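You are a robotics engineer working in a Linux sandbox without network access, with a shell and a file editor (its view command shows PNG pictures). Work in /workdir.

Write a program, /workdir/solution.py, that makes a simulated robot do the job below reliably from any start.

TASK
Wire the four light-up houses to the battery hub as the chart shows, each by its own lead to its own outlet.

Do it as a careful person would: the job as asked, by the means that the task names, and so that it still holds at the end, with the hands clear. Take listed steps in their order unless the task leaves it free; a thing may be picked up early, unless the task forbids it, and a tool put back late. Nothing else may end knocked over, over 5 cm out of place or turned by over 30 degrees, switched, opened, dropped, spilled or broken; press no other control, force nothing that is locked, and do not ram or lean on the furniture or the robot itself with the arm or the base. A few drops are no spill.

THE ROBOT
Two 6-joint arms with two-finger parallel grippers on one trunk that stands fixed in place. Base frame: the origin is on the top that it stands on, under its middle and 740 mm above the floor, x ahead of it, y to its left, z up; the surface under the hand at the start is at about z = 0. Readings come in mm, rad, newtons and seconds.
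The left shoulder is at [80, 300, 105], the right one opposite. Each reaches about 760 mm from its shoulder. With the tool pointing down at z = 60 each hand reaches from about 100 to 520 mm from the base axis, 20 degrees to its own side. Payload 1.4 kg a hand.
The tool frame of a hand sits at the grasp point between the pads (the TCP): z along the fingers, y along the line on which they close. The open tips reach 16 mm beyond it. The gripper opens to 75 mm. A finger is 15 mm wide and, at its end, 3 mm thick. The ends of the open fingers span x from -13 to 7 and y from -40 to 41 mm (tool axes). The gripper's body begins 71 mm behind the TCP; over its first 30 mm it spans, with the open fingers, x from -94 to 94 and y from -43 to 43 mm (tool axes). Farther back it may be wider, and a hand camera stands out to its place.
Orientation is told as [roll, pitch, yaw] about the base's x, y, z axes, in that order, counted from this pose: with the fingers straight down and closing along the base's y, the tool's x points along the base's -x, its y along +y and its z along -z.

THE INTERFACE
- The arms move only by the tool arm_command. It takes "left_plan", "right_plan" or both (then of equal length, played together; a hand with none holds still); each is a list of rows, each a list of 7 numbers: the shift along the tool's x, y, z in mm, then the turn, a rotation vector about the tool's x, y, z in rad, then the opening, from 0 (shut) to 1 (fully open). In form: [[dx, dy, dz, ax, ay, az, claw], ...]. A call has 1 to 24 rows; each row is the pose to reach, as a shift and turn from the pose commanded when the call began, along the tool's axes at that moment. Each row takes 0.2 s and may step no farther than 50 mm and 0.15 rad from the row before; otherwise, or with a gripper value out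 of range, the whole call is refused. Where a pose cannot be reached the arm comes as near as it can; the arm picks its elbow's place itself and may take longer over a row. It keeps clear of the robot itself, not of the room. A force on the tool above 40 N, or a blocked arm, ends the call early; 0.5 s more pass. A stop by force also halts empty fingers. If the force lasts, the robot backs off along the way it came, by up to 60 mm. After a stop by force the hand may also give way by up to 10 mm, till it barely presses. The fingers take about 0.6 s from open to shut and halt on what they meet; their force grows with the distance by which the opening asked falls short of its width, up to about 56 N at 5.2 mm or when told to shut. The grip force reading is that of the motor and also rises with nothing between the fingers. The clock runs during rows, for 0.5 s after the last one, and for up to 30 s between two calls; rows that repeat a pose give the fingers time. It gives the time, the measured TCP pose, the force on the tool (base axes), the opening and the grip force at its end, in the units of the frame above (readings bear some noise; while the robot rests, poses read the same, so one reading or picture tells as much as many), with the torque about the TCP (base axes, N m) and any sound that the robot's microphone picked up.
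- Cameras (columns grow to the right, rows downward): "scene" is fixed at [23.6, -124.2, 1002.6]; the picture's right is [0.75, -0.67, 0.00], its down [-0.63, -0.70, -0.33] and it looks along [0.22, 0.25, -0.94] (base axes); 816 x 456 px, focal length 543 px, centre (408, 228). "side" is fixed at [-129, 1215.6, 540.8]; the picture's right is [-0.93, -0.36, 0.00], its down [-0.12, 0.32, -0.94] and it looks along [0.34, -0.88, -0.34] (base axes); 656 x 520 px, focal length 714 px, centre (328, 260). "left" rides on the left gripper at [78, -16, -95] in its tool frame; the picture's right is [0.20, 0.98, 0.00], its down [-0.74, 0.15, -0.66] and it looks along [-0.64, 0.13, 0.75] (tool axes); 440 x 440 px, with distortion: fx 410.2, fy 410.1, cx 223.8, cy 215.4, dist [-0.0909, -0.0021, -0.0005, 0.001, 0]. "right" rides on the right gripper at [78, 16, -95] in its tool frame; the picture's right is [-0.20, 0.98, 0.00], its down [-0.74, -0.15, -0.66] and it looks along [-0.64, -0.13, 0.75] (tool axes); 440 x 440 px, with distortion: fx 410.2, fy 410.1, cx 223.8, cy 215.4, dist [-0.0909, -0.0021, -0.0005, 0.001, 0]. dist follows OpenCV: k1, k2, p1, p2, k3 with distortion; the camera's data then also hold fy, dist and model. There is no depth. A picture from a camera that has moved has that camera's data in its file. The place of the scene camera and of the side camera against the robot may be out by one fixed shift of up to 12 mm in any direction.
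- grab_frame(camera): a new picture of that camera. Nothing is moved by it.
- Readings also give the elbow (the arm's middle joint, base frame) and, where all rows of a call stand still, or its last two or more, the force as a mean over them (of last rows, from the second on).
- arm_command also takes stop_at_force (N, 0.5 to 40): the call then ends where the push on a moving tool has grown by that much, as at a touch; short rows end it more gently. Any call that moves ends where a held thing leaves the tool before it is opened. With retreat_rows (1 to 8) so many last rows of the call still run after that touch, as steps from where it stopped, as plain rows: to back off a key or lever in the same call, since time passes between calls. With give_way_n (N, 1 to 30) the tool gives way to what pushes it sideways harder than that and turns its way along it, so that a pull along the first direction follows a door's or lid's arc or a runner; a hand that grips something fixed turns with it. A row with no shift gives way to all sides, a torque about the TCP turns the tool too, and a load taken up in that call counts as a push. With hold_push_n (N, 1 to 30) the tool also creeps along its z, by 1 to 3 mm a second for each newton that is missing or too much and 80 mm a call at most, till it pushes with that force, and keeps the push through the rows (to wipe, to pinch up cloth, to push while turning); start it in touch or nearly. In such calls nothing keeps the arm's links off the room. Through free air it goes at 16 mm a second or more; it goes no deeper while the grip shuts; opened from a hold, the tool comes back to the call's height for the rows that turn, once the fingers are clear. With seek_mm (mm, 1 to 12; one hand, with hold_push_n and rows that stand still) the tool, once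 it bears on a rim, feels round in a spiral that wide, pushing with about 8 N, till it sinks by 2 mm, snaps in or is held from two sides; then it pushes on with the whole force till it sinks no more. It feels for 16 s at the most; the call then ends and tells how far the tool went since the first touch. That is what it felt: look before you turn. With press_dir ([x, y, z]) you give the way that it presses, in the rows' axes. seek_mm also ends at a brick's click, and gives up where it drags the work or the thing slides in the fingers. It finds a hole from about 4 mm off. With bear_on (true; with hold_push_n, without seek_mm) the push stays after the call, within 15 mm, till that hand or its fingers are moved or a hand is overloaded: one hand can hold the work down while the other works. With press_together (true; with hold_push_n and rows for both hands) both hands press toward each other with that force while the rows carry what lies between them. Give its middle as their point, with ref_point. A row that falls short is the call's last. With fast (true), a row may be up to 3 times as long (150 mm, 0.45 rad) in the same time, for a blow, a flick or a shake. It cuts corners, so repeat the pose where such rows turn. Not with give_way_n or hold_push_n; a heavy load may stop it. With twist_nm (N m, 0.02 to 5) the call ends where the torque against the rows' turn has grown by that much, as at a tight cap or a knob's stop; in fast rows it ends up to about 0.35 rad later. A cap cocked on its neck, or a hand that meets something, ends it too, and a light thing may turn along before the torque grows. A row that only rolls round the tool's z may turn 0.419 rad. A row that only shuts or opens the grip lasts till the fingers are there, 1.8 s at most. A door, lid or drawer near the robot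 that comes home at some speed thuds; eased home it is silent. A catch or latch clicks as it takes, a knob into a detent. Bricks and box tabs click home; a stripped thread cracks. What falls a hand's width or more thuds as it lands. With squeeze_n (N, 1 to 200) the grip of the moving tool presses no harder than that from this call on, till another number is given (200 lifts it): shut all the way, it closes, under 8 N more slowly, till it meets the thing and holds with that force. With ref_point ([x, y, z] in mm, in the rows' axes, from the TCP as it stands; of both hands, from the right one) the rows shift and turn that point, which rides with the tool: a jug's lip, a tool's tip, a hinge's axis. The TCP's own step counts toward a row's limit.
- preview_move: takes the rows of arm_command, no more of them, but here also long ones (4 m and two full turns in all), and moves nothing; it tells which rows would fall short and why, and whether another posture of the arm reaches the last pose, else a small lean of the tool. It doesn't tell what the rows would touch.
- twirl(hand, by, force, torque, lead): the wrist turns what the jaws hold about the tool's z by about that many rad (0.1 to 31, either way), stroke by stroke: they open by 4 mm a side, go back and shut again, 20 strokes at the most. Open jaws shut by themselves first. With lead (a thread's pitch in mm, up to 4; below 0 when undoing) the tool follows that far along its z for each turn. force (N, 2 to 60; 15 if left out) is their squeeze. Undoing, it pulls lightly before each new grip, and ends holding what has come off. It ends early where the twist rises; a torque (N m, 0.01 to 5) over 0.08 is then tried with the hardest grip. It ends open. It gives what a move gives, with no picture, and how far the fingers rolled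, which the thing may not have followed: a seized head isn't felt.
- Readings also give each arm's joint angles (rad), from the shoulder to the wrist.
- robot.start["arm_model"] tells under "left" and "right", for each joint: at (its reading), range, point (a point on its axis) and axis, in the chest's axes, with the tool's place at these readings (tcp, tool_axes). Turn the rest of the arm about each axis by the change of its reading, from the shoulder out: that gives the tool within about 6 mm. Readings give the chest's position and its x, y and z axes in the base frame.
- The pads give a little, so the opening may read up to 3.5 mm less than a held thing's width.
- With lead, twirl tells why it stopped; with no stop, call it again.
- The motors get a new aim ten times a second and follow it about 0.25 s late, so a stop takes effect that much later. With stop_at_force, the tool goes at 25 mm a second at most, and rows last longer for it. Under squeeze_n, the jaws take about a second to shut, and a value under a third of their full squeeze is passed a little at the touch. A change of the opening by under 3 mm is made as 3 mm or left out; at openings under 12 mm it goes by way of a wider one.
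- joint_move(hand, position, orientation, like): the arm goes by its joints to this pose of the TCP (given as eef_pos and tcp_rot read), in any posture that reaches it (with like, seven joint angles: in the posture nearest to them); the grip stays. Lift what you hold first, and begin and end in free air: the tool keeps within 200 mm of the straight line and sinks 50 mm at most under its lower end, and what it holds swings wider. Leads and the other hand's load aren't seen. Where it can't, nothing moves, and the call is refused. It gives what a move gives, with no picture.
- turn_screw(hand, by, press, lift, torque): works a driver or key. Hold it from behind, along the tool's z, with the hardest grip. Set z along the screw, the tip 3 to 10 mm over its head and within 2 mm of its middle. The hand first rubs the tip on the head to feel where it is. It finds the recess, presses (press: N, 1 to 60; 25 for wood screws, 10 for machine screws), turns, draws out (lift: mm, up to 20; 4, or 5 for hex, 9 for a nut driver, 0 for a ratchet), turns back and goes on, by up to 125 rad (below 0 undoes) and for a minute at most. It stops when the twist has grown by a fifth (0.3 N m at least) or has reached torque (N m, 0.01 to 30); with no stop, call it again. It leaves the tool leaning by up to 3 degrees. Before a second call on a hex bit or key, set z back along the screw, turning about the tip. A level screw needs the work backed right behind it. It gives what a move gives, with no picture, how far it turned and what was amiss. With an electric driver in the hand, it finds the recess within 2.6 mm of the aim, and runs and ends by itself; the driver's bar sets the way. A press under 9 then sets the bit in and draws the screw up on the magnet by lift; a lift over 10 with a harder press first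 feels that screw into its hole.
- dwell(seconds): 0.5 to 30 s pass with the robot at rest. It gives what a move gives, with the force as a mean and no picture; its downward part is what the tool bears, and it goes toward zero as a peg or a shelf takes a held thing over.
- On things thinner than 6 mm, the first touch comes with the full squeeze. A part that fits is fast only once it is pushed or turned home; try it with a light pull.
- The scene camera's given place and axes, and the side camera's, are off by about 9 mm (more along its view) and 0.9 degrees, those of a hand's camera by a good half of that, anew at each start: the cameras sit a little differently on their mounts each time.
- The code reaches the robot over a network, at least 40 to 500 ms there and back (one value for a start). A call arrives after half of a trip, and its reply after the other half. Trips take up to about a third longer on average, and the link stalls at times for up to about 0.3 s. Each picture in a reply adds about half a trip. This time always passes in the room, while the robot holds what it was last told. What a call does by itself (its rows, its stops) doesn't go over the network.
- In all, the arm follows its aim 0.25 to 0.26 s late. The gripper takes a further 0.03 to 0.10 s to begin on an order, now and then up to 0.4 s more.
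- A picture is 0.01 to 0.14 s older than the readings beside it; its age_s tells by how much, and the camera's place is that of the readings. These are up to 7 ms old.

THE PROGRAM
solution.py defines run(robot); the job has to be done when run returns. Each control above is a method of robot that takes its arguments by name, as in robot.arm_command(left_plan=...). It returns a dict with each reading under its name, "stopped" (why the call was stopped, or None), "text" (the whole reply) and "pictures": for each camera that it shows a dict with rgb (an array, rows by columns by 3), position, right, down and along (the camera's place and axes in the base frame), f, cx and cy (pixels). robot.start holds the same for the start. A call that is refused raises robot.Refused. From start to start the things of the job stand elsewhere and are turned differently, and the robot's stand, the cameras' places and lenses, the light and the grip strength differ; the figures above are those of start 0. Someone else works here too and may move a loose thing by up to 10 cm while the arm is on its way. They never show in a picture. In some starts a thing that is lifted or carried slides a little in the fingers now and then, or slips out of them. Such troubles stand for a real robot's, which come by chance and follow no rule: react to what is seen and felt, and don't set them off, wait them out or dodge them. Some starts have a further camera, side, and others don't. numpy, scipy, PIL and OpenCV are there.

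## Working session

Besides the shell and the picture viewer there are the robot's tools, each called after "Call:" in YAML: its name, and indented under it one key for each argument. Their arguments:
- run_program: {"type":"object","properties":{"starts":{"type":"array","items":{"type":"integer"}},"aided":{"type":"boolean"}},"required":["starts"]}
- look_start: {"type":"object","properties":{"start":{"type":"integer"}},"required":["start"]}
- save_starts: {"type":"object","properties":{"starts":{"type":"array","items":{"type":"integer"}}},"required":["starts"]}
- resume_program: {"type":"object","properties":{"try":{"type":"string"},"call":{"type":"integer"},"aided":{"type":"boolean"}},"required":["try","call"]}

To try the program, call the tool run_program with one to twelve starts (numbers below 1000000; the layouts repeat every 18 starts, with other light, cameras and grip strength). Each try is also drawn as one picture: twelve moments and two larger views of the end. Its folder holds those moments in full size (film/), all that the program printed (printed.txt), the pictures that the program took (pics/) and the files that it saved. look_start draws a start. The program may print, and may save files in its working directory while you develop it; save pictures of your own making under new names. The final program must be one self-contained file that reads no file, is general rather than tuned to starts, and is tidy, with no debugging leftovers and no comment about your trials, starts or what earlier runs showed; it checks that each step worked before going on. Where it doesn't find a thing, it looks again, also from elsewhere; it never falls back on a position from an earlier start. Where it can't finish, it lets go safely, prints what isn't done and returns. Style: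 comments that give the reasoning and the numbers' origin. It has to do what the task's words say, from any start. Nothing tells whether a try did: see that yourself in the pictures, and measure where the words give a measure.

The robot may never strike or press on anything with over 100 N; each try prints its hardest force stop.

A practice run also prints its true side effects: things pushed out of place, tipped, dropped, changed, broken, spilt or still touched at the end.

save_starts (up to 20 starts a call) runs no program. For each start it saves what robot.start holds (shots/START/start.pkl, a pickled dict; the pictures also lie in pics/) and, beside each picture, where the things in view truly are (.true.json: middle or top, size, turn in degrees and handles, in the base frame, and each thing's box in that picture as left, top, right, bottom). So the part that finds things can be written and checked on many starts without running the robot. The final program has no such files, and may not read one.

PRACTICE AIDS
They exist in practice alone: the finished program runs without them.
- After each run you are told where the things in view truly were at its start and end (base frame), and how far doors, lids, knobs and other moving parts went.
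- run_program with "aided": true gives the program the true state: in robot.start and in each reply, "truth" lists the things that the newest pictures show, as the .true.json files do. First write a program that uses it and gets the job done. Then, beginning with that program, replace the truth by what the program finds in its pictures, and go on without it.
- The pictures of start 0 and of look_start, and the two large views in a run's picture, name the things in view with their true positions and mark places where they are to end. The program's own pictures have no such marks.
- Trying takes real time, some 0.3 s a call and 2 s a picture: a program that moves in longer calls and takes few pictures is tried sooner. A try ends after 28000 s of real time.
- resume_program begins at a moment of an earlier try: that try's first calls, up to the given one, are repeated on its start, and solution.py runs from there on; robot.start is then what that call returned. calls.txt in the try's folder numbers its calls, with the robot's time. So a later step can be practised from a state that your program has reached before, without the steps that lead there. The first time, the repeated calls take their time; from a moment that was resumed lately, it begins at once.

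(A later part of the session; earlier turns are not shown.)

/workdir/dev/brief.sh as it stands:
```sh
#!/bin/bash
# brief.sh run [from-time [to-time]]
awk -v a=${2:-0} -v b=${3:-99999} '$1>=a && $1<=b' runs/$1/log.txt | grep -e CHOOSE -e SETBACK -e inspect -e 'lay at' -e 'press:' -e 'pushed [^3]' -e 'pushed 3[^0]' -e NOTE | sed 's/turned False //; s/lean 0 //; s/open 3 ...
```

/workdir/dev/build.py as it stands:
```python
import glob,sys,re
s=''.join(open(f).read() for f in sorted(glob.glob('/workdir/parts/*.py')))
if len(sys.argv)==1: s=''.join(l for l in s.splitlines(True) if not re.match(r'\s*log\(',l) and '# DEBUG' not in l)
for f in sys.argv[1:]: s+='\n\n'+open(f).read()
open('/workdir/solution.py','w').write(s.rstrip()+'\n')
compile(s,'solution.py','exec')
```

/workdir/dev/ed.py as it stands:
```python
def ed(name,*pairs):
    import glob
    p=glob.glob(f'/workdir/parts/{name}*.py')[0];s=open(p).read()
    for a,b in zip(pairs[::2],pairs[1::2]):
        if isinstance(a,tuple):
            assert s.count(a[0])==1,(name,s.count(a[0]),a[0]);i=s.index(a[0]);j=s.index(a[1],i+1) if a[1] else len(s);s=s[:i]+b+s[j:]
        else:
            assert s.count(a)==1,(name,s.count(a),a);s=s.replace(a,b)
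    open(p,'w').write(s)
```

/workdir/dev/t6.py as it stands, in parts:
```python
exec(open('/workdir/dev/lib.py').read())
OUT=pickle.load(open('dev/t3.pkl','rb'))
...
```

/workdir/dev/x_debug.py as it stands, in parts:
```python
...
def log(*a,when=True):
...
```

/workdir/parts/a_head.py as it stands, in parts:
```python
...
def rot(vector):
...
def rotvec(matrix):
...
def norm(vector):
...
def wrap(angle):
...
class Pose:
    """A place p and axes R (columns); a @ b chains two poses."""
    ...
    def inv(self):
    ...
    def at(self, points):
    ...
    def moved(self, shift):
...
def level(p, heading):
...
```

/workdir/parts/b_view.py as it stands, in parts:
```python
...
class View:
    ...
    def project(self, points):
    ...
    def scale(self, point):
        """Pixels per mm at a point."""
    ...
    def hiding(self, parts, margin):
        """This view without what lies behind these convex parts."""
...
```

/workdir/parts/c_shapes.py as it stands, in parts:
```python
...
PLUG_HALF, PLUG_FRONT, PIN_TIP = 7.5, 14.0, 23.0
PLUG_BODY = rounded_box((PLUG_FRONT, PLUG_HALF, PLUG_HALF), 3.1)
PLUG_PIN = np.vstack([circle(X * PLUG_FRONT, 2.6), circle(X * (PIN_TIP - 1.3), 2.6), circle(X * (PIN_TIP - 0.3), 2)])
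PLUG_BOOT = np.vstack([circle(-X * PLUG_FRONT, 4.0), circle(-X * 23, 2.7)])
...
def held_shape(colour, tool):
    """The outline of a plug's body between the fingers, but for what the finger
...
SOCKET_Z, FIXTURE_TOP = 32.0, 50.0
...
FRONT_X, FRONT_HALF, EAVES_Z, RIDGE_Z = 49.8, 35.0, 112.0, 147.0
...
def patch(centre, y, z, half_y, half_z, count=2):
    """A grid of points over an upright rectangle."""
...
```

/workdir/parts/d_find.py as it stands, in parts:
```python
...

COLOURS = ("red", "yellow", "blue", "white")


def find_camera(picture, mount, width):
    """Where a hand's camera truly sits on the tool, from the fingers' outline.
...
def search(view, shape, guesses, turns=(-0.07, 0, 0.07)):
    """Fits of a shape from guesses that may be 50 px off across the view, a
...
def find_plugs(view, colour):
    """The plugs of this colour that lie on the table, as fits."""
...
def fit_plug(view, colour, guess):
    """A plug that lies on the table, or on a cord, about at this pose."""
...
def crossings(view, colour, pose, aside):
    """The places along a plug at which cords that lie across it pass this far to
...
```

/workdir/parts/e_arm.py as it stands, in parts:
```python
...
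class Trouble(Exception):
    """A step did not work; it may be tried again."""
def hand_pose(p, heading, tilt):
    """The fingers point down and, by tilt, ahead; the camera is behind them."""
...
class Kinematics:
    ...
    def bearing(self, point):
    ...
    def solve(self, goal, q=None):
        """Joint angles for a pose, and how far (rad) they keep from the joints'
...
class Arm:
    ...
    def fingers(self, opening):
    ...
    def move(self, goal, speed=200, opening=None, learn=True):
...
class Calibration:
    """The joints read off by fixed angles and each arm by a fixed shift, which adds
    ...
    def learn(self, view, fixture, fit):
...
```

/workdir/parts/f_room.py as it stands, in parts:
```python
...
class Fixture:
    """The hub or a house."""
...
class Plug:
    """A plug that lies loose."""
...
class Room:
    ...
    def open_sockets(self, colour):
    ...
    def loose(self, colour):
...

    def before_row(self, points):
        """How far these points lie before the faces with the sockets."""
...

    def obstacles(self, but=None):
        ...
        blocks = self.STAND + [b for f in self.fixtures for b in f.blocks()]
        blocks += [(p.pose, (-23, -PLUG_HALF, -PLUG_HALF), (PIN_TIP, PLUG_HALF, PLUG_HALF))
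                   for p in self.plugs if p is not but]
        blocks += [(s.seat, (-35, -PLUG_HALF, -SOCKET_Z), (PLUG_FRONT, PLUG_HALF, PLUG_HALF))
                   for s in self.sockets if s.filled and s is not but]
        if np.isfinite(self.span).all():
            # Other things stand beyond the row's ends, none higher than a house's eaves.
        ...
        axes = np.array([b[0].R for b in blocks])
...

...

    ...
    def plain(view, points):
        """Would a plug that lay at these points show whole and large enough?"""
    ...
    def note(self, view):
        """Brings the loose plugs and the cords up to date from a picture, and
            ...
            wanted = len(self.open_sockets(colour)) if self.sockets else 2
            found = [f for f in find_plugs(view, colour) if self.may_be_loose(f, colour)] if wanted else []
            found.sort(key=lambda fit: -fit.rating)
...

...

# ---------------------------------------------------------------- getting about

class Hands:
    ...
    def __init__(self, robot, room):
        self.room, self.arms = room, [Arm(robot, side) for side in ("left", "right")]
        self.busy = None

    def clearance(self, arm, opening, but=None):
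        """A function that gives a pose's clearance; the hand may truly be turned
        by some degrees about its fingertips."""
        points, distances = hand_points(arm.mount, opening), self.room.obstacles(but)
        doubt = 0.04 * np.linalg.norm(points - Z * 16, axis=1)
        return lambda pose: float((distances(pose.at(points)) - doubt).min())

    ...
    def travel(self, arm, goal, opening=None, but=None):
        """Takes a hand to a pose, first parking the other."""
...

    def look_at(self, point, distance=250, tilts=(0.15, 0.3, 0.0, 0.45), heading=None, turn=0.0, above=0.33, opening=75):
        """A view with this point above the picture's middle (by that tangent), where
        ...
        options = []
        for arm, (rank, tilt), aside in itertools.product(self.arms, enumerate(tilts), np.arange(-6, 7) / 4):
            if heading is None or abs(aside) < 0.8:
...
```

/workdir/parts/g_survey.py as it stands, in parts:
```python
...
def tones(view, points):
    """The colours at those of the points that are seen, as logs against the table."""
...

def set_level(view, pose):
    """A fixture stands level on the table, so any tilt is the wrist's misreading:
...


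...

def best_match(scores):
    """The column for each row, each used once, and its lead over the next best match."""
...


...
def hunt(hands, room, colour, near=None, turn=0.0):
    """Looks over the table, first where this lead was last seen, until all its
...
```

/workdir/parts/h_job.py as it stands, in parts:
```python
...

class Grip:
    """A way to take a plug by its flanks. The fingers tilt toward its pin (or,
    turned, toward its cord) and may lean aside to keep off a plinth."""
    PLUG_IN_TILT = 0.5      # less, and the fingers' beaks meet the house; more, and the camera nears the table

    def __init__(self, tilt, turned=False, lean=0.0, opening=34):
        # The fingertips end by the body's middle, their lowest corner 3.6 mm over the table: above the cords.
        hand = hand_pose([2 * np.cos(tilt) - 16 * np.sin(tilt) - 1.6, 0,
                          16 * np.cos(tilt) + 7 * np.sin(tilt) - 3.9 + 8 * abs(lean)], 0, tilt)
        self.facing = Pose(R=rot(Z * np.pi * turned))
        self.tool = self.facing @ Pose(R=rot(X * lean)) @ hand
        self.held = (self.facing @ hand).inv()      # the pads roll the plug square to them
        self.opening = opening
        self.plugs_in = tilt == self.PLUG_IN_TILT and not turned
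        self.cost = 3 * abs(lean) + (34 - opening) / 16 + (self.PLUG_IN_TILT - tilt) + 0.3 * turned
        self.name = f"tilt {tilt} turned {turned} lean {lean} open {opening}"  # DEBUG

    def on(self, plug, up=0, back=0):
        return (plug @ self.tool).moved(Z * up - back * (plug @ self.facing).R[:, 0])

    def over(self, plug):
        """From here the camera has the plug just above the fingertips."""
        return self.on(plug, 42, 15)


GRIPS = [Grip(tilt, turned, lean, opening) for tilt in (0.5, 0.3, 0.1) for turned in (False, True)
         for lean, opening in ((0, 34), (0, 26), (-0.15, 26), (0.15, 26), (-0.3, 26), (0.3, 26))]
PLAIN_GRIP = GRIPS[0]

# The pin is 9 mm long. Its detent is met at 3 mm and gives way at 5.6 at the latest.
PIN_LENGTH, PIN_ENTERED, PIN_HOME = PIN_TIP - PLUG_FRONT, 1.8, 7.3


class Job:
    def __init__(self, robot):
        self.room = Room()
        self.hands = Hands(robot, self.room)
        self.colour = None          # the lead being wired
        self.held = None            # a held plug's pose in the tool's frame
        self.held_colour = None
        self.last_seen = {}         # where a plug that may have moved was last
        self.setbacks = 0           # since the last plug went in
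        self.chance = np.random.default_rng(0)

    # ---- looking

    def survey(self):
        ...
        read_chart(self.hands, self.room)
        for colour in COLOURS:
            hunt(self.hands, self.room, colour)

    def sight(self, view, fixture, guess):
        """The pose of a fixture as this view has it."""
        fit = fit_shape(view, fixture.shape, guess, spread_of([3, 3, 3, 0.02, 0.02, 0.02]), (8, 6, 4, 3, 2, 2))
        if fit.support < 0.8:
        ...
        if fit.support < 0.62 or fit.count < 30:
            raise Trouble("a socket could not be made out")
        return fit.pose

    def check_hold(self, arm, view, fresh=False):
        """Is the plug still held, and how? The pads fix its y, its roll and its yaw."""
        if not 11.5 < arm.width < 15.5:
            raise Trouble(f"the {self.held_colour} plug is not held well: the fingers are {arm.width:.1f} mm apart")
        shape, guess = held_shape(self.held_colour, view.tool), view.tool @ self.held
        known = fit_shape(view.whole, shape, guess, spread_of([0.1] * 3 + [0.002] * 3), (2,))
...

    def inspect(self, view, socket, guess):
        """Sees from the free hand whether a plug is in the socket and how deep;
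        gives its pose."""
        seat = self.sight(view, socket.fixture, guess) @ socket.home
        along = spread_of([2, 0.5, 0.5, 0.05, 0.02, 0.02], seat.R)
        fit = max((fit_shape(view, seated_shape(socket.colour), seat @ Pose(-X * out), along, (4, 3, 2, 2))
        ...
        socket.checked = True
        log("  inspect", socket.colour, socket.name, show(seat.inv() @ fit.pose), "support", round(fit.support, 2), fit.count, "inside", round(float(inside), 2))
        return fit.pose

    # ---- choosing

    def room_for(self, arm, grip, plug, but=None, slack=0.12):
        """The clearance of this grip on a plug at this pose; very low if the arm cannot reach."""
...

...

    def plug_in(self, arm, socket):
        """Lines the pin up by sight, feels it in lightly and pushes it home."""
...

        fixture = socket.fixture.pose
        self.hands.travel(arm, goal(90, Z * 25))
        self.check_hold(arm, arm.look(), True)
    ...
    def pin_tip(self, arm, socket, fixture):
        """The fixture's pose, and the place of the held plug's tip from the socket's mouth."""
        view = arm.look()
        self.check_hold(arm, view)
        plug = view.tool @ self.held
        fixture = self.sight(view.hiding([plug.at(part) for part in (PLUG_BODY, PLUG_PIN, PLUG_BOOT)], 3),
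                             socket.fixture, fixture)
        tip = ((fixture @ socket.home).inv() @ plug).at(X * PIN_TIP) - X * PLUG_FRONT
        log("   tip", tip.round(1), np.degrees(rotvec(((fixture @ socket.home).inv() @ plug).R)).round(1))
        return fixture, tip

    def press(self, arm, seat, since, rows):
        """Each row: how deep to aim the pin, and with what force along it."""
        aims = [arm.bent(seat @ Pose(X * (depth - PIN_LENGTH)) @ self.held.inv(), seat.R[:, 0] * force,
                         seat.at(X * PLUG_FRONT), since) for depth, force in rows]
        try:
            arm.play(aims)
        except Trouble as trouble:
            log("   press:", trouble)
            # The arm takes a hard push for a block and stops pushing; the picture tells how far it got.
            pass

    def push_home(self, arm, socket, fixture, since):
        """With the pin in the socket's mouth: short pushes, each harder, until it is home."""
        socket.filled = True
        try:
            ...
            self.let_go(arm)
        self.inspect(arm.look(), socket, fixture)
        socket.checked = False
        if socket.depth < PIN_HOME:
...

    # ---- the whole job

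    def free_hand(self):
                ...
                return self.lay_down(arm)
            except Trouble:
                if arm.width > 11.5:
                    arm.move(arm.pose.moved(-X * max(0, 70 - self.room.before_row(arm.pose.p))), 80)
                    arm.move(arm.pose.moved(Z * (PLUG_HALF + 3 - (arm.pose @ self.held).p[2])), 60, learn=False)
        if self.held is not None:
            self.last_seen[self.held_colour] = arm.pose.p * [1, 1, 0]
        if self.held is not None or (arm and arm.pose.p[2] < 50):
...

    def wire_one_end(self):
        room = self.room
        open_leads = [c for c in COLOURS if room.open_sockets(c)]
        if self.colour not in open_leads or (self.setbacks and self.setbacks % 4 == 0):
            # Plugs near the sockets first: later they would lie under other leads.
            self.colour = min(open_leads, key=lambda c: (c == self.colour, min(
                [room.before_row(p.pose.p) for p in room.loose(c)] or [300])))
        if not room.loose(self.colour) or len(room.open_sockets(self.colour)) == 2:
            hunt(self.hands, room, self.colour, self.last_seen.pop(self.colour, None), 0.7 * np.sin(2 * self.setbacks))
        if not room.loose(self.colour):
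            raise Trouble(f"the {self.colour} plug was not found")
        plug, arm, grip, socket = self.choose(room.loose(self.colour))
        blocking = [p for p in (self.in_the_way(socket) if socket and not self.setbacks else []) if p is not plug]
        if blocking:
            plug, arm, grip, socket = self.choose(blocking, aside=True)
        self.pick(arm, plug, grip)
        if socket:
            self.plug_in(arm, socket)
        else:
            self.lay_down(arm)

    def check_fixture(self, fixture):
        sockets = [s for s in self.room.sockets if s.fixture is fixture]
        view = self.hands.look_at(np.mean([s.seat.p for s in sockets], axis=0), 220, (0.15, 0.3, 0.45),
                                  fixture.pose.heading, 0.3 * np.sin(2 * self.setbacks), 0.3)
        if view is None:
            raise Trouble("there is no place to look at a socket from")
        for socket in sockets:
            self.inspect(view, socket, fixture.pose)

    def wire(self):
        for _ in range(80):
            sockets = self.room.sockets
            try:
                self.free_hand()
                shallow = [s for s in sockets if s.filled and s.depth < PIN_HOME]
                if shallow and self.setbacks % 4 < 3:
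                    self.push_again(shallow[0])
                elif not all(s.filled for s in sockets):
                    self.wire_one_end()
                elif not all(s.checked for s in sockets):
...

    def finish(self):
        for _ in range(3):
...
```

```bash
cd /workdir && cat > /tmp/e2.py <<'E'
import sys;sys.path.insert(0,'/workdir/dev')
from ed import ed
ed('f',
'''COLOURS = ("red", "yellow", "blue", "white")


''','',
'''        blocks += [(p.pose, (-23, -PLUG_HALF, -PLUG_HALF), (PIN_TIP, PLUG_HALF, PLUG_HALF))
                   for p in self.plugs if p is not but]
        blocks += [(s.seat, (-35, -PLUG_HALF, -SOCKET_Z), (PLUG_FRONT, PLUG_HALF, PLUG_HALF))
                   for s in self.sockets if s.filled and s is not but]
''',
'''        plugs = [p.pose for p in self.plugs if p is not but] + [s.seat for s in self.sockets if s.filled and s is not but]
        blocks += [(pose, -half, half) for pose in plugs
                   for half in np.array([(PLUG_FRONT, PLUG_HALF, PLUG_HALF), (PIN_TIP, 3, 3)])]
''',
("            found = [f for f in find_plugs(view, colour) if self.may","# ---------------------------------------------------------------- getting about"),
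'''            found = [f for f in find_plugs(view, colour) if self.may_be_loose(view, f, colour)] if wanted else []
            found = sorted(found, key=lambda fit: -fit.rating)[:wanted]
            old, new = self.loose(colour), []
            for fit in found:
                plug = min(old, key=lambda p: norm(p.pose.p - fit.pose.p), default=None)
                if plug is not None and norm(plug.pose.p - fit.pose.p) < 20:
                    old.remove(plug)
                else:
                    plug = Plug(colour, None)
                plug.pose = fit.pose
                new.append(plug)
            shown += new
            # If that makes too many, the one nearest to a newcomer is where that has come from.
            old.sort(key=lambda p: -min([norm(p.pose.p - f.pose.p) for f in found] or [0]))
            new += [p for p in old if not self.plain(view, p.pose.p)[0]]
            self.plugs = [p for p in self.plugs if p.colour != colour] + new[:wanted]
            log("   note", colour, [(f.pose.p.round(), round(np.degrees(f.pose.heading)), round(float(f.rating), 2), f.count) for f in found], when=found)
        return shown

    def may_be_loose(self, view, fit, colour):
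        """Whole plugs rate over 0.8, bits of white things up to 0.7."""
        place = fit.pose.p
        return (fit.rating > (0.72 if colour == "white" else 0.6) and fit.count > 30 and self.before_row(place) > 0
                and self.span[0] - 60 < place[1] < self.span[1] + 60
                and not any(norm(view.project(s.seat.p) - view.project(place)) < 10 * view.scale(s.seat.p)
                            for s in self.sockets if s.filled and s.colour == colour))


''',
'''        self.busy = None

    def clearance''','''        self.calibration = Calibration(self.arms)
        self.busy = None

    def clearance''',
'''        """A function that gives a pose's clearance; the hand may truly be turned
        by some degrees about its fingertips."""''',
'''        """A function that gives a pose's clearance; the hand may come to rest turned
        by two degrees about its fingertips."""''',
"doubt = 0.04 *","doubt = 0.035 *",
"turn=0.0, above=0.33, opening=75):","turn=0.0, above=0.33, opening=75,\n                arms=None):",
"itertools.product(self.arms, enumerate(tilts)","itertools.product(arms or self.arms, enumerate(tilts)")
ed('g',
("def set_level(view, pose):","def best_match"),
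'''def note_fixtures(hands, room, view, place):
    """Looks for the hub and the houses round a place; true fits have a support
    over 0.8, false ones under 0.5."""
    guesses = [Pose(place * [1, 1, 0] + Y * y) for y in (-80, -40, 0, 40, 80)]
    fits = [(fit, shape) for shape in (hub_shape, house_shape) for fit in search(view, shape, guesses, (-0.14, 0, 0.14))
            if fit.support > 0.7 and fit.count > 70 and fit.shares.get(0, 0) > 0.5]
    log(" row", place, [(s.__name__[:3], f.pose.p.round(), round(f.support, 2), f.count) for f, s in fits])
    for fit, shape in fits:
        if shape is hub_shape:
            fixture = room.hub = room.hub or Fixture(shape)
        else:
            known = [h for h in room.houses if norm((h.pose.p - fit.pose.p) * [0.6, 1, 0]) < 45]
            fixture = known[0] if known else Fixture(shape)
            room.houses += [] if known else [fixture]
            fixture.front = np.vstack([fixture.front, tones(view, fit.pose.at(patch(X * FRONT_X, 0, 84, 30, 28, 15)))])
        fixture.weight = max(fixture.weight, fit.count * fit.support)
        hands.calibration.learn(view, fixture, fit)


def find_fixtures(hands, room):
    """Sweeps the far side of the table, first to the left, then to the right,
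    and again along other lines until the hub and four houses are seen."""
    def complete():
        return room.hub is not None and len(room.houses) == 4

    def look(place, heading=0.0, arms=None):
        view = hands.look_at(place, 245, (0.15, 0.3, 0.45), heading, above=0.12, arms=arms)
        if view:
            note_fixtures(hands, room, view, place)
            views.append(view)

    views = []
    # The hands can plug in up to x = 480 or so; a look takes in 100 mm to either side.
    for x, first in ((430, 300), (400, 250), (460, 250), (430, 275)):
        for ys in (range(first, 801, 100), range(first - 100, -701, -100)):
            for y in ys:
                if not complete() and min([abs(f.pose.p[1] - y) for f in room.fixtures] or [0]) < 260:
                    look(np.array([x, y, SOCKET_Z]))
    if not complete():
        raise Trouble("the hub and four houses were not all found")
    for fixture in room.fixtures:
        if fixture.weight < 130 or (fixture is not room.hub and len(fixture.front) < 120):
            look(fixture.pose.at(Z * SOCKET_Z))
    places = [f.pose.p[1] for f in room.fixtures]
    room.span = (min(places) - 115, max(places) + 115)
    # Each hand looks at the hub from two sides, which sets the joints' errors apart.
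    for arm in sorted(hands.arms, key=lambda a: a is not hands.busy):
        for heading in (0, 0.8 * np.sign(arm.kin.bearing(room.hub.pose.p))):
            look(room.hub.pose.at(Z * SOCKET_Z), heading, [arm])
    for view in views:
        view.arm.place(view)
        room.note(view)
    log("fixtures", [(f.pose.p.round(), round(np.degrees(f.pose.heading), 1), round(f.weight), len(f.front)) for f in room.fixtures])
    log("errors", hands.calibration.state[:18].reshape(2, 9) * ([57.3] * 6 + [1] * 3))


''')
ed('h',
("class Grip:","# The pin is 9 mm long"),
'''class Grip:
    """A way to take a plug by its flanks. The fingers tilt toward its pin (or,
    turned, toward its cord) and may lean aside to keep off a plinth. Shifted ahead
    or back, they pinch the pin or the boot instead, to tug the plug into the open."""
    PLUG_IN_TILT = 0.5      # less, and the fingers' beaks meet the house; more, and the camera nears the table

    def __init__(self, tilt, turned=False, lean=0.0, opening=34, shift=0.0):
        # The fingertips end by the body's middle, their lowest corner 3.6 mm over the table: above the cords.
        hand = hand_pose([2 * np.cos(tilt) - 16 * np.sin(tilt) - 1.6 + shift, 0,
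                          16 * np.cos(tilt) + 7 * np.sin(tilt) - 3.9 + 8 * abs(lean)], 0, tilt)
        self.facing = Pose(R=rot(Z * np.pi * turned))
        self.tool = self.facing @ Pose(R=rot(X * lean)) @ hand
        self.held = (self.facing @ hand).inv()      # the pads roll the plug square to them
        self.opening = opening
        self.tug = self.facing.R[:, 0] * 50 * np.sign(shift) if shift else None
        self.plugs_in = tilt == self.PLUG_IN_TILT and not turned and not shift
        self.cost = 3 * abs(lean) + (34 - opening) / 16 + (self.PLUG_IN_TILT - tilt) + 0.3 * turned + 3 * bool(shift)
        self.name = f"tilt {tilt} turned {turned} lean {lean} open {opening} shift {shift}"  # DEBUG

    def on(self, plug, up=0, along=0):
        return (plug @ Pose(X * along) @ self.tool).moved(Z * up)

    def over(self, plug):
        """From here the camera has the plug just above the fingertips."""
        return self.on(plug, 42).moved(-15 * (plug @ self.facing).R[:, 0])


GRIPS = [Grip(tilt, turned, lean, opening) for tilt in (0.5, 0.3, 0.1) for turned in (False, True)
         for lean, opening in ((0, 34), (0, 26), (-0.15, 26), (0.15, 26), (-0.3, 26), (0.3, 26))]
# These shifts leave 1.5 mm between the fingers and the body's end.
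GRIPS += [Grip(tilt, turned, lean, 14, shift) for lean in (0, -0.2, 0.2) for tilt, turned, shift in
          ((0.5, False, -21.7), (0.1, False, 23.2), (0.1, True, 23.2), (0.3, True, 25.4), (0.5, True, 27.7))]
PLAIN_GRIP = GRIPS[0]

''',
("        self.colour = None          # the lead","    # ---- looking"),
'''        self.held = None            # a held plug's pose in the tool's frame
        self.colour = None          # the lead in hand, or about to be
        self.last_seen = {}         # for each lead, where a plug went missing
        self.lost = set()           # leads with a plug that no search has found
        self.tries = dict.fromkeys(COLOURS, 0)      # vain ones, since a plug of that lead went in
        self.chance = np.random.default_rng(0)      # varies the plan after a setback

''',
'''        for colour in COLOURS:
            hunt(self.hands, self.room, colour)

    def sight(self, view, fixture, guess):
        """The pose of a fixture as this view has it."""''',
'''
    def sight(self, view, fixture, guess):
        """The fit of a fixture in this view."""''',
'''            raise Trouble("a socket could not be made out")
        return fit.pose''','''            raise Trouble("a socket could not be made out")
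        return fit''',
'''f"the {self.held_colour} plug is not held well''','''f"the {self.colour} plug is not held well''',
"held_shape(self.held_colour, view.tool)","held_shape(self.colour, view.tool)",
("        seat = self.sight(view, socket.fixture, guess) @ socket.home","        along = spread_of"),
'''        fixture = self.sight(view, socket.fixture, guess)
        seat = fixture.pose @ socket.home
''',
'''round(float(inside), 2))
        return fit.pose
''','''round(float(inside), 2))
        return fit.pose, fixture
''',
'''how deep;
        gives its pose."""''','''how deep;
        gives its pose and the fixture's fit."""''',
("    def room_for(self","    def plug_in("),
'''    def room_for(self, arm, grip, plug, but=None):
        """The clearance of this grip on a plug at this pose; very low if the arm
        cannot reach it, and 15 mm farther."""
        poses = [grip.on(plug), grip.over(plug)] + ([] if grip.tug is None else [grip.on(plug @ Pose(grip.tug), 12)])
        outward = level(arm.kin.base, arm.kin.bearing(plug.p)).R[:, 0]
        if any(arm.kin.solve(pose.moved(15 * outward))[1] < 0.12 for pose in poses):
            return -99
        clearance = self.hands.clearance(arm, grip.opening, but)
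        return min(clearance(pose) for pose in poses)

    def sockets_for(self, arm, colour):
        return [s for s in self.room.open_sockets(colour) if arm.kin.solve(PLAIN_GRIP.on(s.seat))[1] > 0.15]

    def resting_place(self, arm, held, colour, start, but=None):
        """A free spot and a heading at which this hand can lay a plug down, and a
        hand that reaches its socket can take it up with the plain grip."""
        room = self.room
        cords = sum(room.cords[c] * (0.2 if c == colour else 1) for c in COLOURS).reshape(len(set(room.cells[:, 0])), -1)
        cords = cv2.GaussianBlur(cords, (0, 0), 3.5).ravel()
        good = (room.cells[:, :2] % 20 == 0).all(axis=1) & (abs(room.before_row(room.cells) - 165) < 80)
        good &= (room.cells[:, 1] > room.span[0] + 80) & (room.cells[:, 1] < room.span[1] - 80)
        for other in room.plugs:
            good &= (other is but) | (np.linalg.norm(room.cells - other.pose.p, axis=1) > 62)
        for socket in room.sockets:
            if socket.filled and socket.colour == colour:
                good &= np.linalg.norm(room.cells - socket.seat.p, axis=1) < 330      # the cord is 470 mm long
        seats = np.array([s.seat.p for s in room.open_sockets(colour)])
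        options = [(12 * cord + norm(cell - start.p) / 120 + np.linalg.norm(seats - cell, axis=1).min() / 300
                    + 0.4 * abs(wrap(heading - start.heading)) + 0.3 * self.tries[colour] * self.chance.random(),
                    level(cell * [1, 1, 0] + Z * PLUG_HALF, heading))
                   for cell, cord in zip(room.cells[good], cords[good]) for heading in np.arange(-5, 6) * 0.3]
        takers = [a for a in self.hands.arms if self.sockets_for(a, colour)]
        clearance = self.hands.clearance(arm, 34, but)
        for _, place in sorted(options, key=lambda option: option[0]):
            hand = place @ held.inv()
            # The cord may turn the plug a little once it is let go.
            if (arm.kin.solve(hand)[1] > 0.15 and arm.kin.solve(hand.moved(Z * 60))[1] > 0.05 and clearance(hand) > 10
                    and any(norm(place.p - a.kin.base) < 460 and all(
                        self.room_for(a, PLAIN_GRIP, place @ Pose(R=rot(Z * turn)), but) > 8 for turn in (-0.4, 0.4))
                        for a in takers)):
                return place
        return None

    def choose(self, plug):
        """The hand, the grip and the socket for a plug; no socket if it has to be
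        laid down and taken afresh. None if no hand can get at it."""
        options, tries = [], self.tries[plug.colour]
        for arm, grip in itertools.product(self.hands.arms, GRIPS):
            clearance = self.room_for(arm, grip, plug.pose, plug)
            if clearance < -1:
                continue
            # A stretched arm is the less exact.
            cost = (grip.cost + 0.5 * max(0, 5 - clearance) + max(0, norm(plug.pose.p - arm.kin.base) - 440) / 40
                    + 0.2 * (arm is not self.hands.busy) + 2 * max(0, tries - 1) * self.chance.random())
            options.append((cost + 3, arm, grip, None))
            for socket in self.sockets_for(arm, plug.colour) if grip.plugs_in else []:
                options.append((cost + norm(socket.seat.p - plug.pose.p) / 400 + norm(socket.seat.p - arm.kin.base) / 200 - 2,
                                arm, grip, socket))
        for cost, arm, grip, socket in sorted(options, key=lambda option: option[0])[:20]:
            if socket or grip.tug is not None or self.resting_place(arm, grip.held, plug.colour, plug.pose, plug):
                log("CHOOSE", plug.colour, plug.pose.p.round(), round(np.degrees(plug.pose.heading)), arm.side, grip.name, socket and socket.name, round(cost, 1))
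                return arm, grip, socket
        log("NOTE no grip", plug.colour, plug.pose.p.round(), round(np.degrees(plug.pose.heading)))
        return None

    # ---- handling

    def close_on(self, arm, grip, pose, locate, but, landing=0):
        """From over a plug, goes down round it by sight and shuts the fingers. If they
        land behind its middle, they comb forward from there. Gives the plug's pose."""
        def go(up, along, opening, enough):
            nonlocal pose
            for _ in range(4):
                if self.hands.clearance(arm, opening, but)(grip.on(pose, up, along)) < -4:
                    raise Trouble(f"there is no room for the fingers by the {self.colour} plug")
                arm.move(grip.on(pose, up, along), 60, opening, learn=up > 0)
                pose = locate(arm.look(), pose)
                miss = pose.R.T @ (grip.on(pose, up, along).p - arm.pose.p)
                log("   down", up, along, "miss", miss.round(1), np.degrees(rotvec(pose.R.T @ grip.on(pose).R @ arm.pose.R.T @ pose.R)).round(1))
                if (abs(miss) < enough).all():
                    return
            if abs(miss[2]) > 5:
                raise Trouble(f"the fingers do not get down by the {self.colour} plug")

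        # Still above the plug, the fingers are centred, lest one come down on it.
        go(19, landing, max(grip.opening, 26), [4, max(1.5, (grip.opening - 22) / 4), 4])
        if landing:
            go(0, landing, grip.opening, [4, 3, 1.5])
        go(0, 0, grip.opening, [2, 3.5, 1.4])
        arm.fingers(0)
        return pose

    def take_hold(self, arm, grip, pose):
        self.held = Pose((arm.pose.inv() @ pose).p * [1, 0, 1], grip.held.R)
        self.check_hold(arm, arm.look(), True)

    def pick(self, arm, plug, grip):
        def locate(view, pose):
            fit = fit_plug(view, plug.colour, pose)
            if fit.rating < 0.7:
                fit = max([fit] + [f for f in find_plugs(view, plug.colour) if norm(f.pose.p - pose.p) < 15
                                   and abs(wrap(f.pose.heading - pose.heading)) < 1], key=lambda f: f.rating)
            log("     fit", fit.pose.p.round(1), round(np.degrees(fit.pose.heading)), round(float(fit.rating), 2), fit.count)
            if fit.count < 25:      # the fingers hide it
                return pose
            if fit.rating < 0.4:
                raise Trouble(f"the {plug.colour} plug is no longer where it was")
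            return fit.pose

        over = grip.over(plug.pose)
        self.hands.travel(arm, over, 75 if self.hands.clearance(arm, 75, plug)(over) > 5 else max(grip.opening, 26), plug)
        view = arm.look()
        self.last_seen[plug.colour] = plug.pose.p
        if plug not in self.room.note(view):
            self.room.drop(plug)
            raise Trouble(f"the {plug.colour} plug is no longer where it was")
        if self.room_for(arm, grip, plug.pose, plug) < -3:
            raise Trouble(f"the {plug.colour} plug needs another grip")
        self.room.drop(plug)
        clearance = self.hands.clearance(arm, grip.opening)

        def within_reach(pose):
            return clearance(pose) > -1 and arm.kin.solve(pose, arm.q)[1] > 0.1

        # The fingertips cover 20 mm of the plug's length; they land where no cord crosses.
        cords = crossings(view, plug.colour, plug.pose, grip.opening / 2 + 1) if grip.tug is None else np.zeros(0)
        landing = min((at for at in range(0, -33, -4) if at == 0 or within_reach(grip.on(plug.pose, 0, at))),
                      key=lambda at: (abs(cords - at - 1) < 12).sum() - at / 20)
        log("NOTE cords", cords, "landing", landing, when=len(cords))
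        pose = self.close_on(arm, grip, plug.pose, locate, None, landing)
        for socket in self.room.sockets:
            socket.checked = False
        if grip.tug is not None:
            log("NOTE tug width", arm.width)
            arm.move(arm.pose.moved(pose.R @ grip.tug + Z * 3), 50, learn=False)
            self.last_seen[plug.colour] = pose.at(grip.tug)
            return self.let_go(arm, 14)
        self.take_hold(arm, grip, pose)
        # Drawn back first, it comes out from under a cord or a seated plug.
        back = arm.pose.moved(Z * 3 - 35 * pose.R[:, 0])
        if (len(cords) or clearance(pose.moved(Z * SOCKET_Z)) < 5) and within_reach(back):
            arm.move(back, 80)
        arm.move(arm.pose.moved(Z * 50), 120)
        self.check_hold(arm, arm.look(), True)

    def let_go(self, arm, opening=31):
        """Takes the strain off, opens just wide enough to clear a neighbour, and rises."""
        arm.move(arm.pose, learn=False)
        self.held = None
        arm.fingers(opening)
        ahead = arm.pose.R[:, 2] * [1, 1, 0]
        arm.move(arm.pose.moved(Z * 48 - 35 * ahead), 100)

    def lay_down(self, arm):
        place = self.resting_place(arm, self.held, self.colour, arm.pose @ self.held)
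        if place is None:
            raise Trouble(f"there is no place to lay the {self.colour} plug")
        log("  lay at", place.p, round(np.degrees(place.heading)))
        goal = place @ self.held.inv()
        # Coming in pin first leaves the cord trailing straight behind.
        self.hands.travel(arm, goal.moved(Z * 40 - 25 * place.R[:, 0]))
        arm.move(goal.moved(Z * 0.5), 70, learn=False)
        self.let_go(arm)
        self.room.plugs.append(Plug(self.colour, place))
        self.room.note(arm.look())

''',
("        fixture = socket.fixture.pose\n","    def press("),
'''        fixture, aside = socket.fixture.pose, np.zeros(3)
        self.hands.travel(arm, goal(90, Z * 25))
        self.check_hold(arm, arm.look(), True)
        for attempt in range(6):
            if self.hands.clearance(arm, 14, socket)(socket.seat @ self.held.inv()) < -3:
                raise Trouble(f"the {socket.colour} plug sits askew in the fingers")
            for step, (gap, up) in enumerate([(40, 12)] * (attempt == 0) + [(18, 0)] + [(5, 0)] * 6):
                arm.move(goal(gap, Z * up + aside), 150 if gap > 20 else 50)
                fixture, tip = self.pin_tip(arm, socket, fixture)
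                if gap == 5 and norm((tip - aside)[1:]) < 0.5 + 0.1 * step:
                    break
            since, seat = arm.q, fixture @ socket.home @ Pose(aside)
            self.press(arm, seat, since, [(-3, 0), (-2, 0), (-1, 0), (-1, 0), (0, 0), (1, 1), (2, 1.5), (3, 2), (3, 2),
                                          (3, 2), (4, 3), (5, 4), (6.5, 5.5), (8, 7), (8, 7), (8, 7)])
            tip = self.pin_tip(arm, socket, fixture)[1]
            if tip[0] > PIN_ENTERED:
                return self.push_home(arm, socket, fixture, since)
            log("NOTE missed", tip.round(1))
            # The socket takes the pin from 2.4 mm off. Aim against the miss; where none shows, try round about.
            miss = tip[1:] if norm(tip[1:]) > 1.5 else 4 * np.array([np.sin(2.4 * attempt), np.cos(2.4 * attempt)])
            aside = np.r_[0, np.clip(0.5 * aside[1:] - 0.45 * miss, -2.5, 2.5)]
        arm.move(goal(40), 80)
        raise Trouble(f"the {socket.colour} plug did not find {socket.name}")

    def pin_tip(self, arm, socket, fixture):
        """The fixture's pose, and the place of the held plug's tip from the socket's mouth."""
        view = arm.look()
        self.check_hold(arm, view)
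        plug = view.tool @ self.held
        fixture = self.sight(view.hiding([plug.at(part) for part in (PLUG_BODY, PLUG_PIN, PLUG_BOOT)], 3),
                             socket.fixture, fixture).pose
        tip = ((fixture @ socket.home).inv() @ plug).at(X * PIN_TIP) - X * PLUG_FRONT
        log("   tip", tip.round(1), np.degrees(rotvec(((fixture @ socket.home).inv() @ plug).R)).round(1))
        return fixture, tip

''',
'''        except Trouble as trouble:
            log("   press:", trouble)
            # The arm takes a hard push for a block and stops pushing; the picture tells how far it got.
            pass
''','''        except Trouble:
            pass        # the arm takes a hard push for a block and eases off; the picture tells how far it got
''',
("        self.inspect(arm.look(), socket, fixture)\n        socket.checked = False","    # ---- the whole job"),
'''        view = arm.look()
        self.hands.calibration.learn(view, socket.fixture, self.inspect(view, socket, fixture)[1])
        socket.checked = False
        if socket.depth < PIN_HOME:
            raise Trouble(f"the {socket.colour} plug is not home in {socket.name}")
        self.tries[socket.colour] = 0

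    def push_again(self, socket):
        """Takes hold of a plug that sticks in its socket but is not home."""
        def locate(view, pose):
            return self.inspect(view, socket, pose @ socket.home.inv())[0]

        self.colour = socket.colour
        arm = min(self.hands.arms, key=lambda a: norm(socket.seat.p - a.kin.base))
        self.hands.travel(arm, PLAIN_GRIP.over(socket.seat), PLAIN_GRIP.opening, socket)
        pose = locate(arm.look(), socket.seat)
        if socket.filled and socket.depth < PIN_HOME:
            pose = self.close_on(arm, PLAIN_GRIP, pose, locate, socket)
            self.take_hold(arm, PLAIN_GRIP, pose)
            fixture = self.pin_tip(arm, socket, pose @ socket.home.inv())[0]
            self.push_home(arm, socket, fixture, arm.kin.solve(arm.pose.moved(-X * 5), arm.q)[0])

''',
"self.last_seen[self.held_colour] = arm.pose.p * [1, 1, 0]","self.last_seen[self.colour] = arm.pose.p * [1, 1, 0]",
("    def wire_one_end(self):","    def finish(self):"),
'''    def wire_one_end(self):
        room = self.room
        for colour in sorted(set(COLOURS) - self.lost, key=lambda c: (c != self.colour, c)):
            if not hunt(self.hands, room, colour, self.last_seen.pop(colour, None), 0.7 * np.sin(2 * self.tries[colour])):
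                self.lost.add(colour)
                self.tries[colour] += 1
        # Plugs near the sockets come first: later they would lie under other leads.
        for plug in sorted(room.plugs, key=lambda p: room.before_row(p.pose.p) + 40 * max(0, self.tries[p.colour] - 2)):
            choice = self.choose(plug)
            if choice:
                break
        else:
            room.plugs, self.lost = [], set()
            self.tries = {colour: count + 1 for colour, count in self.tries.items()}
            raise Trouble("no loose plug is in sight that a hand can get at")
        arm, grip, socket = choice
        self.colour = plug.colour
        self.tries[plug.colour] += 1
        self.pick(arm, plug, grip)
        if socket:
            self.plug_in(arm, socket)
        elif self.held is not None:
            self.lay_down(arm)

    def check_fixture(self, fixture, turn):
        sockets = [s for s in self.room.sockets if s.fixture is fixture]
        view = self.hands.look_at(np.mean([s.seat.p for s in sockets], axis=0), 220, (0.15, 0.3, 0.45),
                                  fixture.pose.heading, turn, 0.3)
        if view is None:
            raise Trouble("there is no place to look at a socket from")
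        for socket in sockets:
            self.inspect(view, socket, fixture.pose)

    def wire(self):
        sockets, setbacks, most = self.room.sockets, 0, 0
        for _ in range(100):
            try:
                self.free_hand()
                shallow = [s for s in sockets if s.filled and s.depth < PIN_HOME]
                if shallow and setbacks % 4 < 3:
                    self.push_again(shallow[0])
                elif not all(s.filled for s in sockets):
                    self.wire_one_end()
                elif not all(s.checked for s in sockets):
                    self.check_fixture(min((s.fixture for s in sockets if not s.checked), key=lambda f: f.pose.p[1]),
                                       0.3 * np.sin(2 * setbacks))
                elif shallow:
                    self.push_again(shallow[0])
                else:
                    return
            except Trouble as trouble:
                print("setback:", trouble)
                log("SETBACK", trouble)
                setbacks += 1
            home = sum(s.depth >= PIN_HOME for s in sockets)
            if home > most:
                setbacks, most = 0, home
            if setbacks > 16:
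                return

''')
ed('f',"    def before_row(self, points):",'''    def drop(self, plug):
        self.plugs = [p for p in self.plugs if p is not plug]

    def before_row(self, points):''')
E
python3 /tmp/e2.py && sed -i 's/-e .press:. //; s/s\/open 34 \/\/;/s\/open 34 \/\/; s\/shift 0.0 \/\/;/' dev/brief.sh && python3 dev/build.py dev/x_debug.py && grep -n "held_colour\|setbacks" parts/h_job.py | head -20
```

```text
420:        sockets, setbacks, most = self.room.sockets, 0, 0
425:                if shallow and setbacks % 4 < 3:
431:                                       0.3 * np.sin(2 * setbacks))
439:                setbacks += 1
442:                setbacks, most = 0, home
443:            if setbacks > 16:
```

```bash
cd /workdir && python3 - <<'E'
import sys;sys.path.insert(0,'/workdir/dev')
from ed import ed
ed('h',"        if (len(cords) or clearance(pose.moved(Z * SOCKET_Z)) < 5) and within_reach(back):",
"""        covered = any(s.filled and norm((s.seat.p - pose.p)[:2]) < 55 for s in self.room.sockets)
        if (len(cords) or covered) and within_reach(back):""")
E
python3 dev/build.py dev/x_debug.py
```

```text
(no output)
```

Call:
run_program:
  starts: [0,12,7]

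```text
start 0: the program ran to its end; ended at 988 s after 511 calls; force stops 0; side effects: none; picture: runs/015_start0/film.png
truly, at the start (base frame, mm): yellow lead middle [343.0, -20.0, 4.0]; yellow plug middle [265.0, 111.0, 8.0], turned 140.0 degrees; yellow plug middle [318.0, 104.0, 8.0], turned -110.0 degrees; white lead middle [290.0, 341.0, 2.0]; white plug middle [333.0, 200.0, 8.0], turned -78.0 degrees; white plug middle [366.0, 233.0, 8.0], turned -62.0 degrees; red lead middle [363.0, -56.0, 3.0]; red plug middle [356.0, 86.0, 8.0], turned -89.0 degrees; red plug middle [398.0, 75.0, 8.0], turned 49.0 degrees; blue lead middle [162.0, 408.0, 2.0]; blue plug middle [210.0, 269.0, 8.0], turned -66.0 degrees; blue plug middle [242.0, 303.0, 8.0], turned -69.0 degrees; tall turned pedestal middle [405.0, -255.0, 36.0], turned 0.0 degrees; gold deer middle [410.0, -342.0, 28.0], turned -95.0 degrees; short turned pedestal middle [330.0, -265.0, 26.0], turned 0.0 degrees; short turned pedestal middle [330.0, -342.0, 26.0], turned 0.0 degrees
truly, at the end (base frame, mm): yellow lead middle [379.0, 299.0, 25.0]; yellow plug middle [410.0, 500.0, 32.0], turned 70.0 degrees; yellow plug middle [410.0, 160.0, 32.0], turned 56.0 degrees; white lead middle [300.0, 242.0, 10.0]; white plug middle [411.0, 80.0, 32.0], turned -128.0 degrees; white plug middle [411.0, 400.0, 32.0], turned -133.0 degrees; red lead middle [320.0, 178.0, 22.0]; red plug middle [409.0, 299.0, 33.0], turned -19.0 degrees; red plug middle [411.0, 41.0, 32.0], turned 61.0 degrees; blue lead middle [359.0, 70.0, 31.0]; blue plug middle [411.0, -110.0, 32.0], turned -90.0 degrees; blue plug middle [411.0, 120.0, 32.0], turned -102.0 degrees; gingham village house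 middle [322.0, -432.0, 53.0], turned -94.0 degrees; checked village house middle [250.0, -432.0, 53.0], turned -91.0 degrees; short turned pedestal middle [330.0, -342.0, 26.0], turned 0.0 degrees; snow roof middle [252.0, -295.0, 24.0], turned -87.0 degrees
blue lead: outlet 2 to the house at y = -108
red lead: outlet 4 to the house at y = 305
white lead: outlet 3 to the house at y = 405
yellow lead: outlet 1 to the house at y = 506
setback: the blue plug needs another grip
setback: the blue plug is no longer where it was
setback: the blue plug is not held well: the fingers are 0.0 mm apart
setback: the red plug is no longer where it was
setback: the red plug needs another grip
setback: the fingers do not get down by the red plug
setback: the red plug needs another grip
all eight plugs are home

start 12: the program ran to its end; ended at 692 s after 473 calls; force stops 0; side effects: none; picture: runs/015_start12/film.png
truly, at the start (base frame, mm): yellow lead middle [228.0, -152.0, 2.0]; yellow plug middle [243.0, -5.0, 8.0], turned -108.0 degrees; yellow plug middle [282.0, -32.0, 8.0], turned -86.0 degrees; white lead middle [356.0, 332.0, 2.0]; white plug middle [320.0, 189.0, 8.0], turned -109.0 degrees; white plug middle [366.0, 200.0, 8.0], turned -93.0 degrees; red lead middle [322.0, -105.0, 2.0]; red plug middle [340.0, 41.0, 8.0], turned -100.0 degrees; red plug middle [378.0, 14.0, 8.0], turned -116.0 degrees; blue lead middle [235.0, 281.0, 2.0]; blue plug middle [155.0, 158.0, 8.0], turned -118.0 degrees; blue plug middle [201.0, 154.0, 8.0], turned -121.0 degrees; tall turned pedestal middle [405.0, -355.0, 36.0], turned 0.0 degrees; lamp post middle [490.0, -348.0, 41.0], turned 0.0 degrees; short turned pedestal middle [330.0, -365.0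, 26.0], turned 0.0 degrees; gold deer middle [410.0, -442.0, 28.0], turned -95.0 degrees
truly, at the end (base frame, mm): yellow lead middle [329.0, 198.0, 14.0]; yellow plug middle [411.0, 400.0, 32.0], turned 84.0 degrees; yellow plug middle [411.0, 60.0, 32.0], turned -59.0 degrees; white lead middle [328.0, 122.0, 16.0]; white plug middle [411.0, -20.0, 32.0], turned -121.0 degrees; white plug middle [411.0, 300.0, 32.0], turned -148.0 degrees; red lead middle [302.0, 44.0, 11.0]; red plug middle [411.0, 200.0, 32.0], turned 65.0 degrees; red plug middle [411.0, -60.0, 32.0], turned -76.0 degrees; blue lead middle [335.0, -23.0, 18.0]; blue plug middle [411.0, -209.0, 32.0], turned 90.0 degrees; blue plug middle [411.0, 20.0, 32.0], turned -90.0 degrees; short turned pedestal middle [330.0, -365.0, 26.0], turned 0.0 degrees; snow roof middle [252.0, -395.0, 24.0], turned -87.0 degrees; short turned pedestal middle [330.0, -442.0, 26.0], turned 0.0 degrees; tall turned pedestal middle [405.0, -355.0, 36.0], turned 0.0 degrees
blue lead: outlet 2 to the house at y = -212
red lead: outlet 4 to the house at y = 198
white lead: outlet 3 to the house at y = 299
yellow lead: outlet 1 to the house at y = 401
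setback: the blue plug is no longer where it was
setback: the blue plug needs another grip
all eight plugs are home

start 7: the program ran to its end; ended at 700 s after 515 calls; force stops 0; side effects: none; picture: runs/015_start7/film.png
truly, at the start (base frame, mm): yellow lead middle [233.0, -113.0, 2.0]; yellow plug middle [209.0, 33.0, 8.0], turned -93.0 degrees; yellow plug middle [253.0, 17.0, 8.0], turned -71.0 degrees; white lead middle [353.0, 255.0, 2.0]; white plug middle [353.0, 108.0, 8.0], turned -95.0 degrees; white plug middle [394.0, 130.0, 8.0], turned -79.0 degrees; red lead middle [371.0, -164.0, 2.0]; red plug middle [351.0, -18.0, 8.0], turned -85.0 degrees; red plug middle [395.0, -34.0, 8.0], turned -101.0 degrees; blue lead middle [262.0, 298.0, 2.0]; blue plug middle [247.0, 151.0, 8.0], turned -91.0 degrees; blue plug middle [290.0, 169.0, 8.0], turned -94.0 degrees; tall turned pedestal middle [405.0, -355.0, 36.0], turned 0.0 degrees; lamp post middle [490.0, -348.0, 41.0], turned 0.0 degrees; short turned pedestal middle [330.0, -365.0, 26.0], turned 0.0 degrees; gold deer middle [410.0, -442.0, 28.0], turned -95.0 degrees
truly, at the end (base frame, mm): yellow lead middle [310.0, 216.0, 12.0]; yellow plug middle [411.0, 400.0, 32.0], turned 80.0 degrees; yellow plug middle [411.0, 60.0, 32.0], turned -85.0 degrees; white lead middle [309.0, 144.0, 20.0]; white plug middle [411.0, -19.0, 32.0], turned -135.0 degrees; white plug middle [410.0, 299.0, 32.0], turned -154.0 degrees; red lead middle [289.0, 68.0, 10.0]; red plug middle [411.0, 200.0, 32.0], turned 59.0 degrees; red plug middle [411.0, -60.0, 32.0], turned 5.0 degrees; blue lead middle [289.0, -79.0, 11.0]; blue plug middle [411.0, -210.0, 32.0], turned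 119.0 degrees; blue plug middle [411.0, 20.0, 32.0], turned -110.0 degrees; snow roof middle [252.0, -395.0, 24.0], turned -87.0 degrees; short turned pedestal middle [330.0, -365.0, 26.0], turned 0.0 degrees; short turned pedestal middle [330.0, -442.0, 26.0], turned 0.0 degrees; tall turned pedestal middle [405.0, -355.0, 36.0], turned 0.0 degrees
blue lead: outlet 2 to the house at y = -207
red lead: outlet 4 to the house at y = 203
white lead: outlet 3 to the house at y = 305
yellow lead: outlet 1 to the house at y = 405
setback: the fingers do not get down by the red plug
setback: the yellow plug needs another grip
setback: the yellow plug needs another grip
setback: the yellow plug is no longer where it was
all eight plugs are home
```

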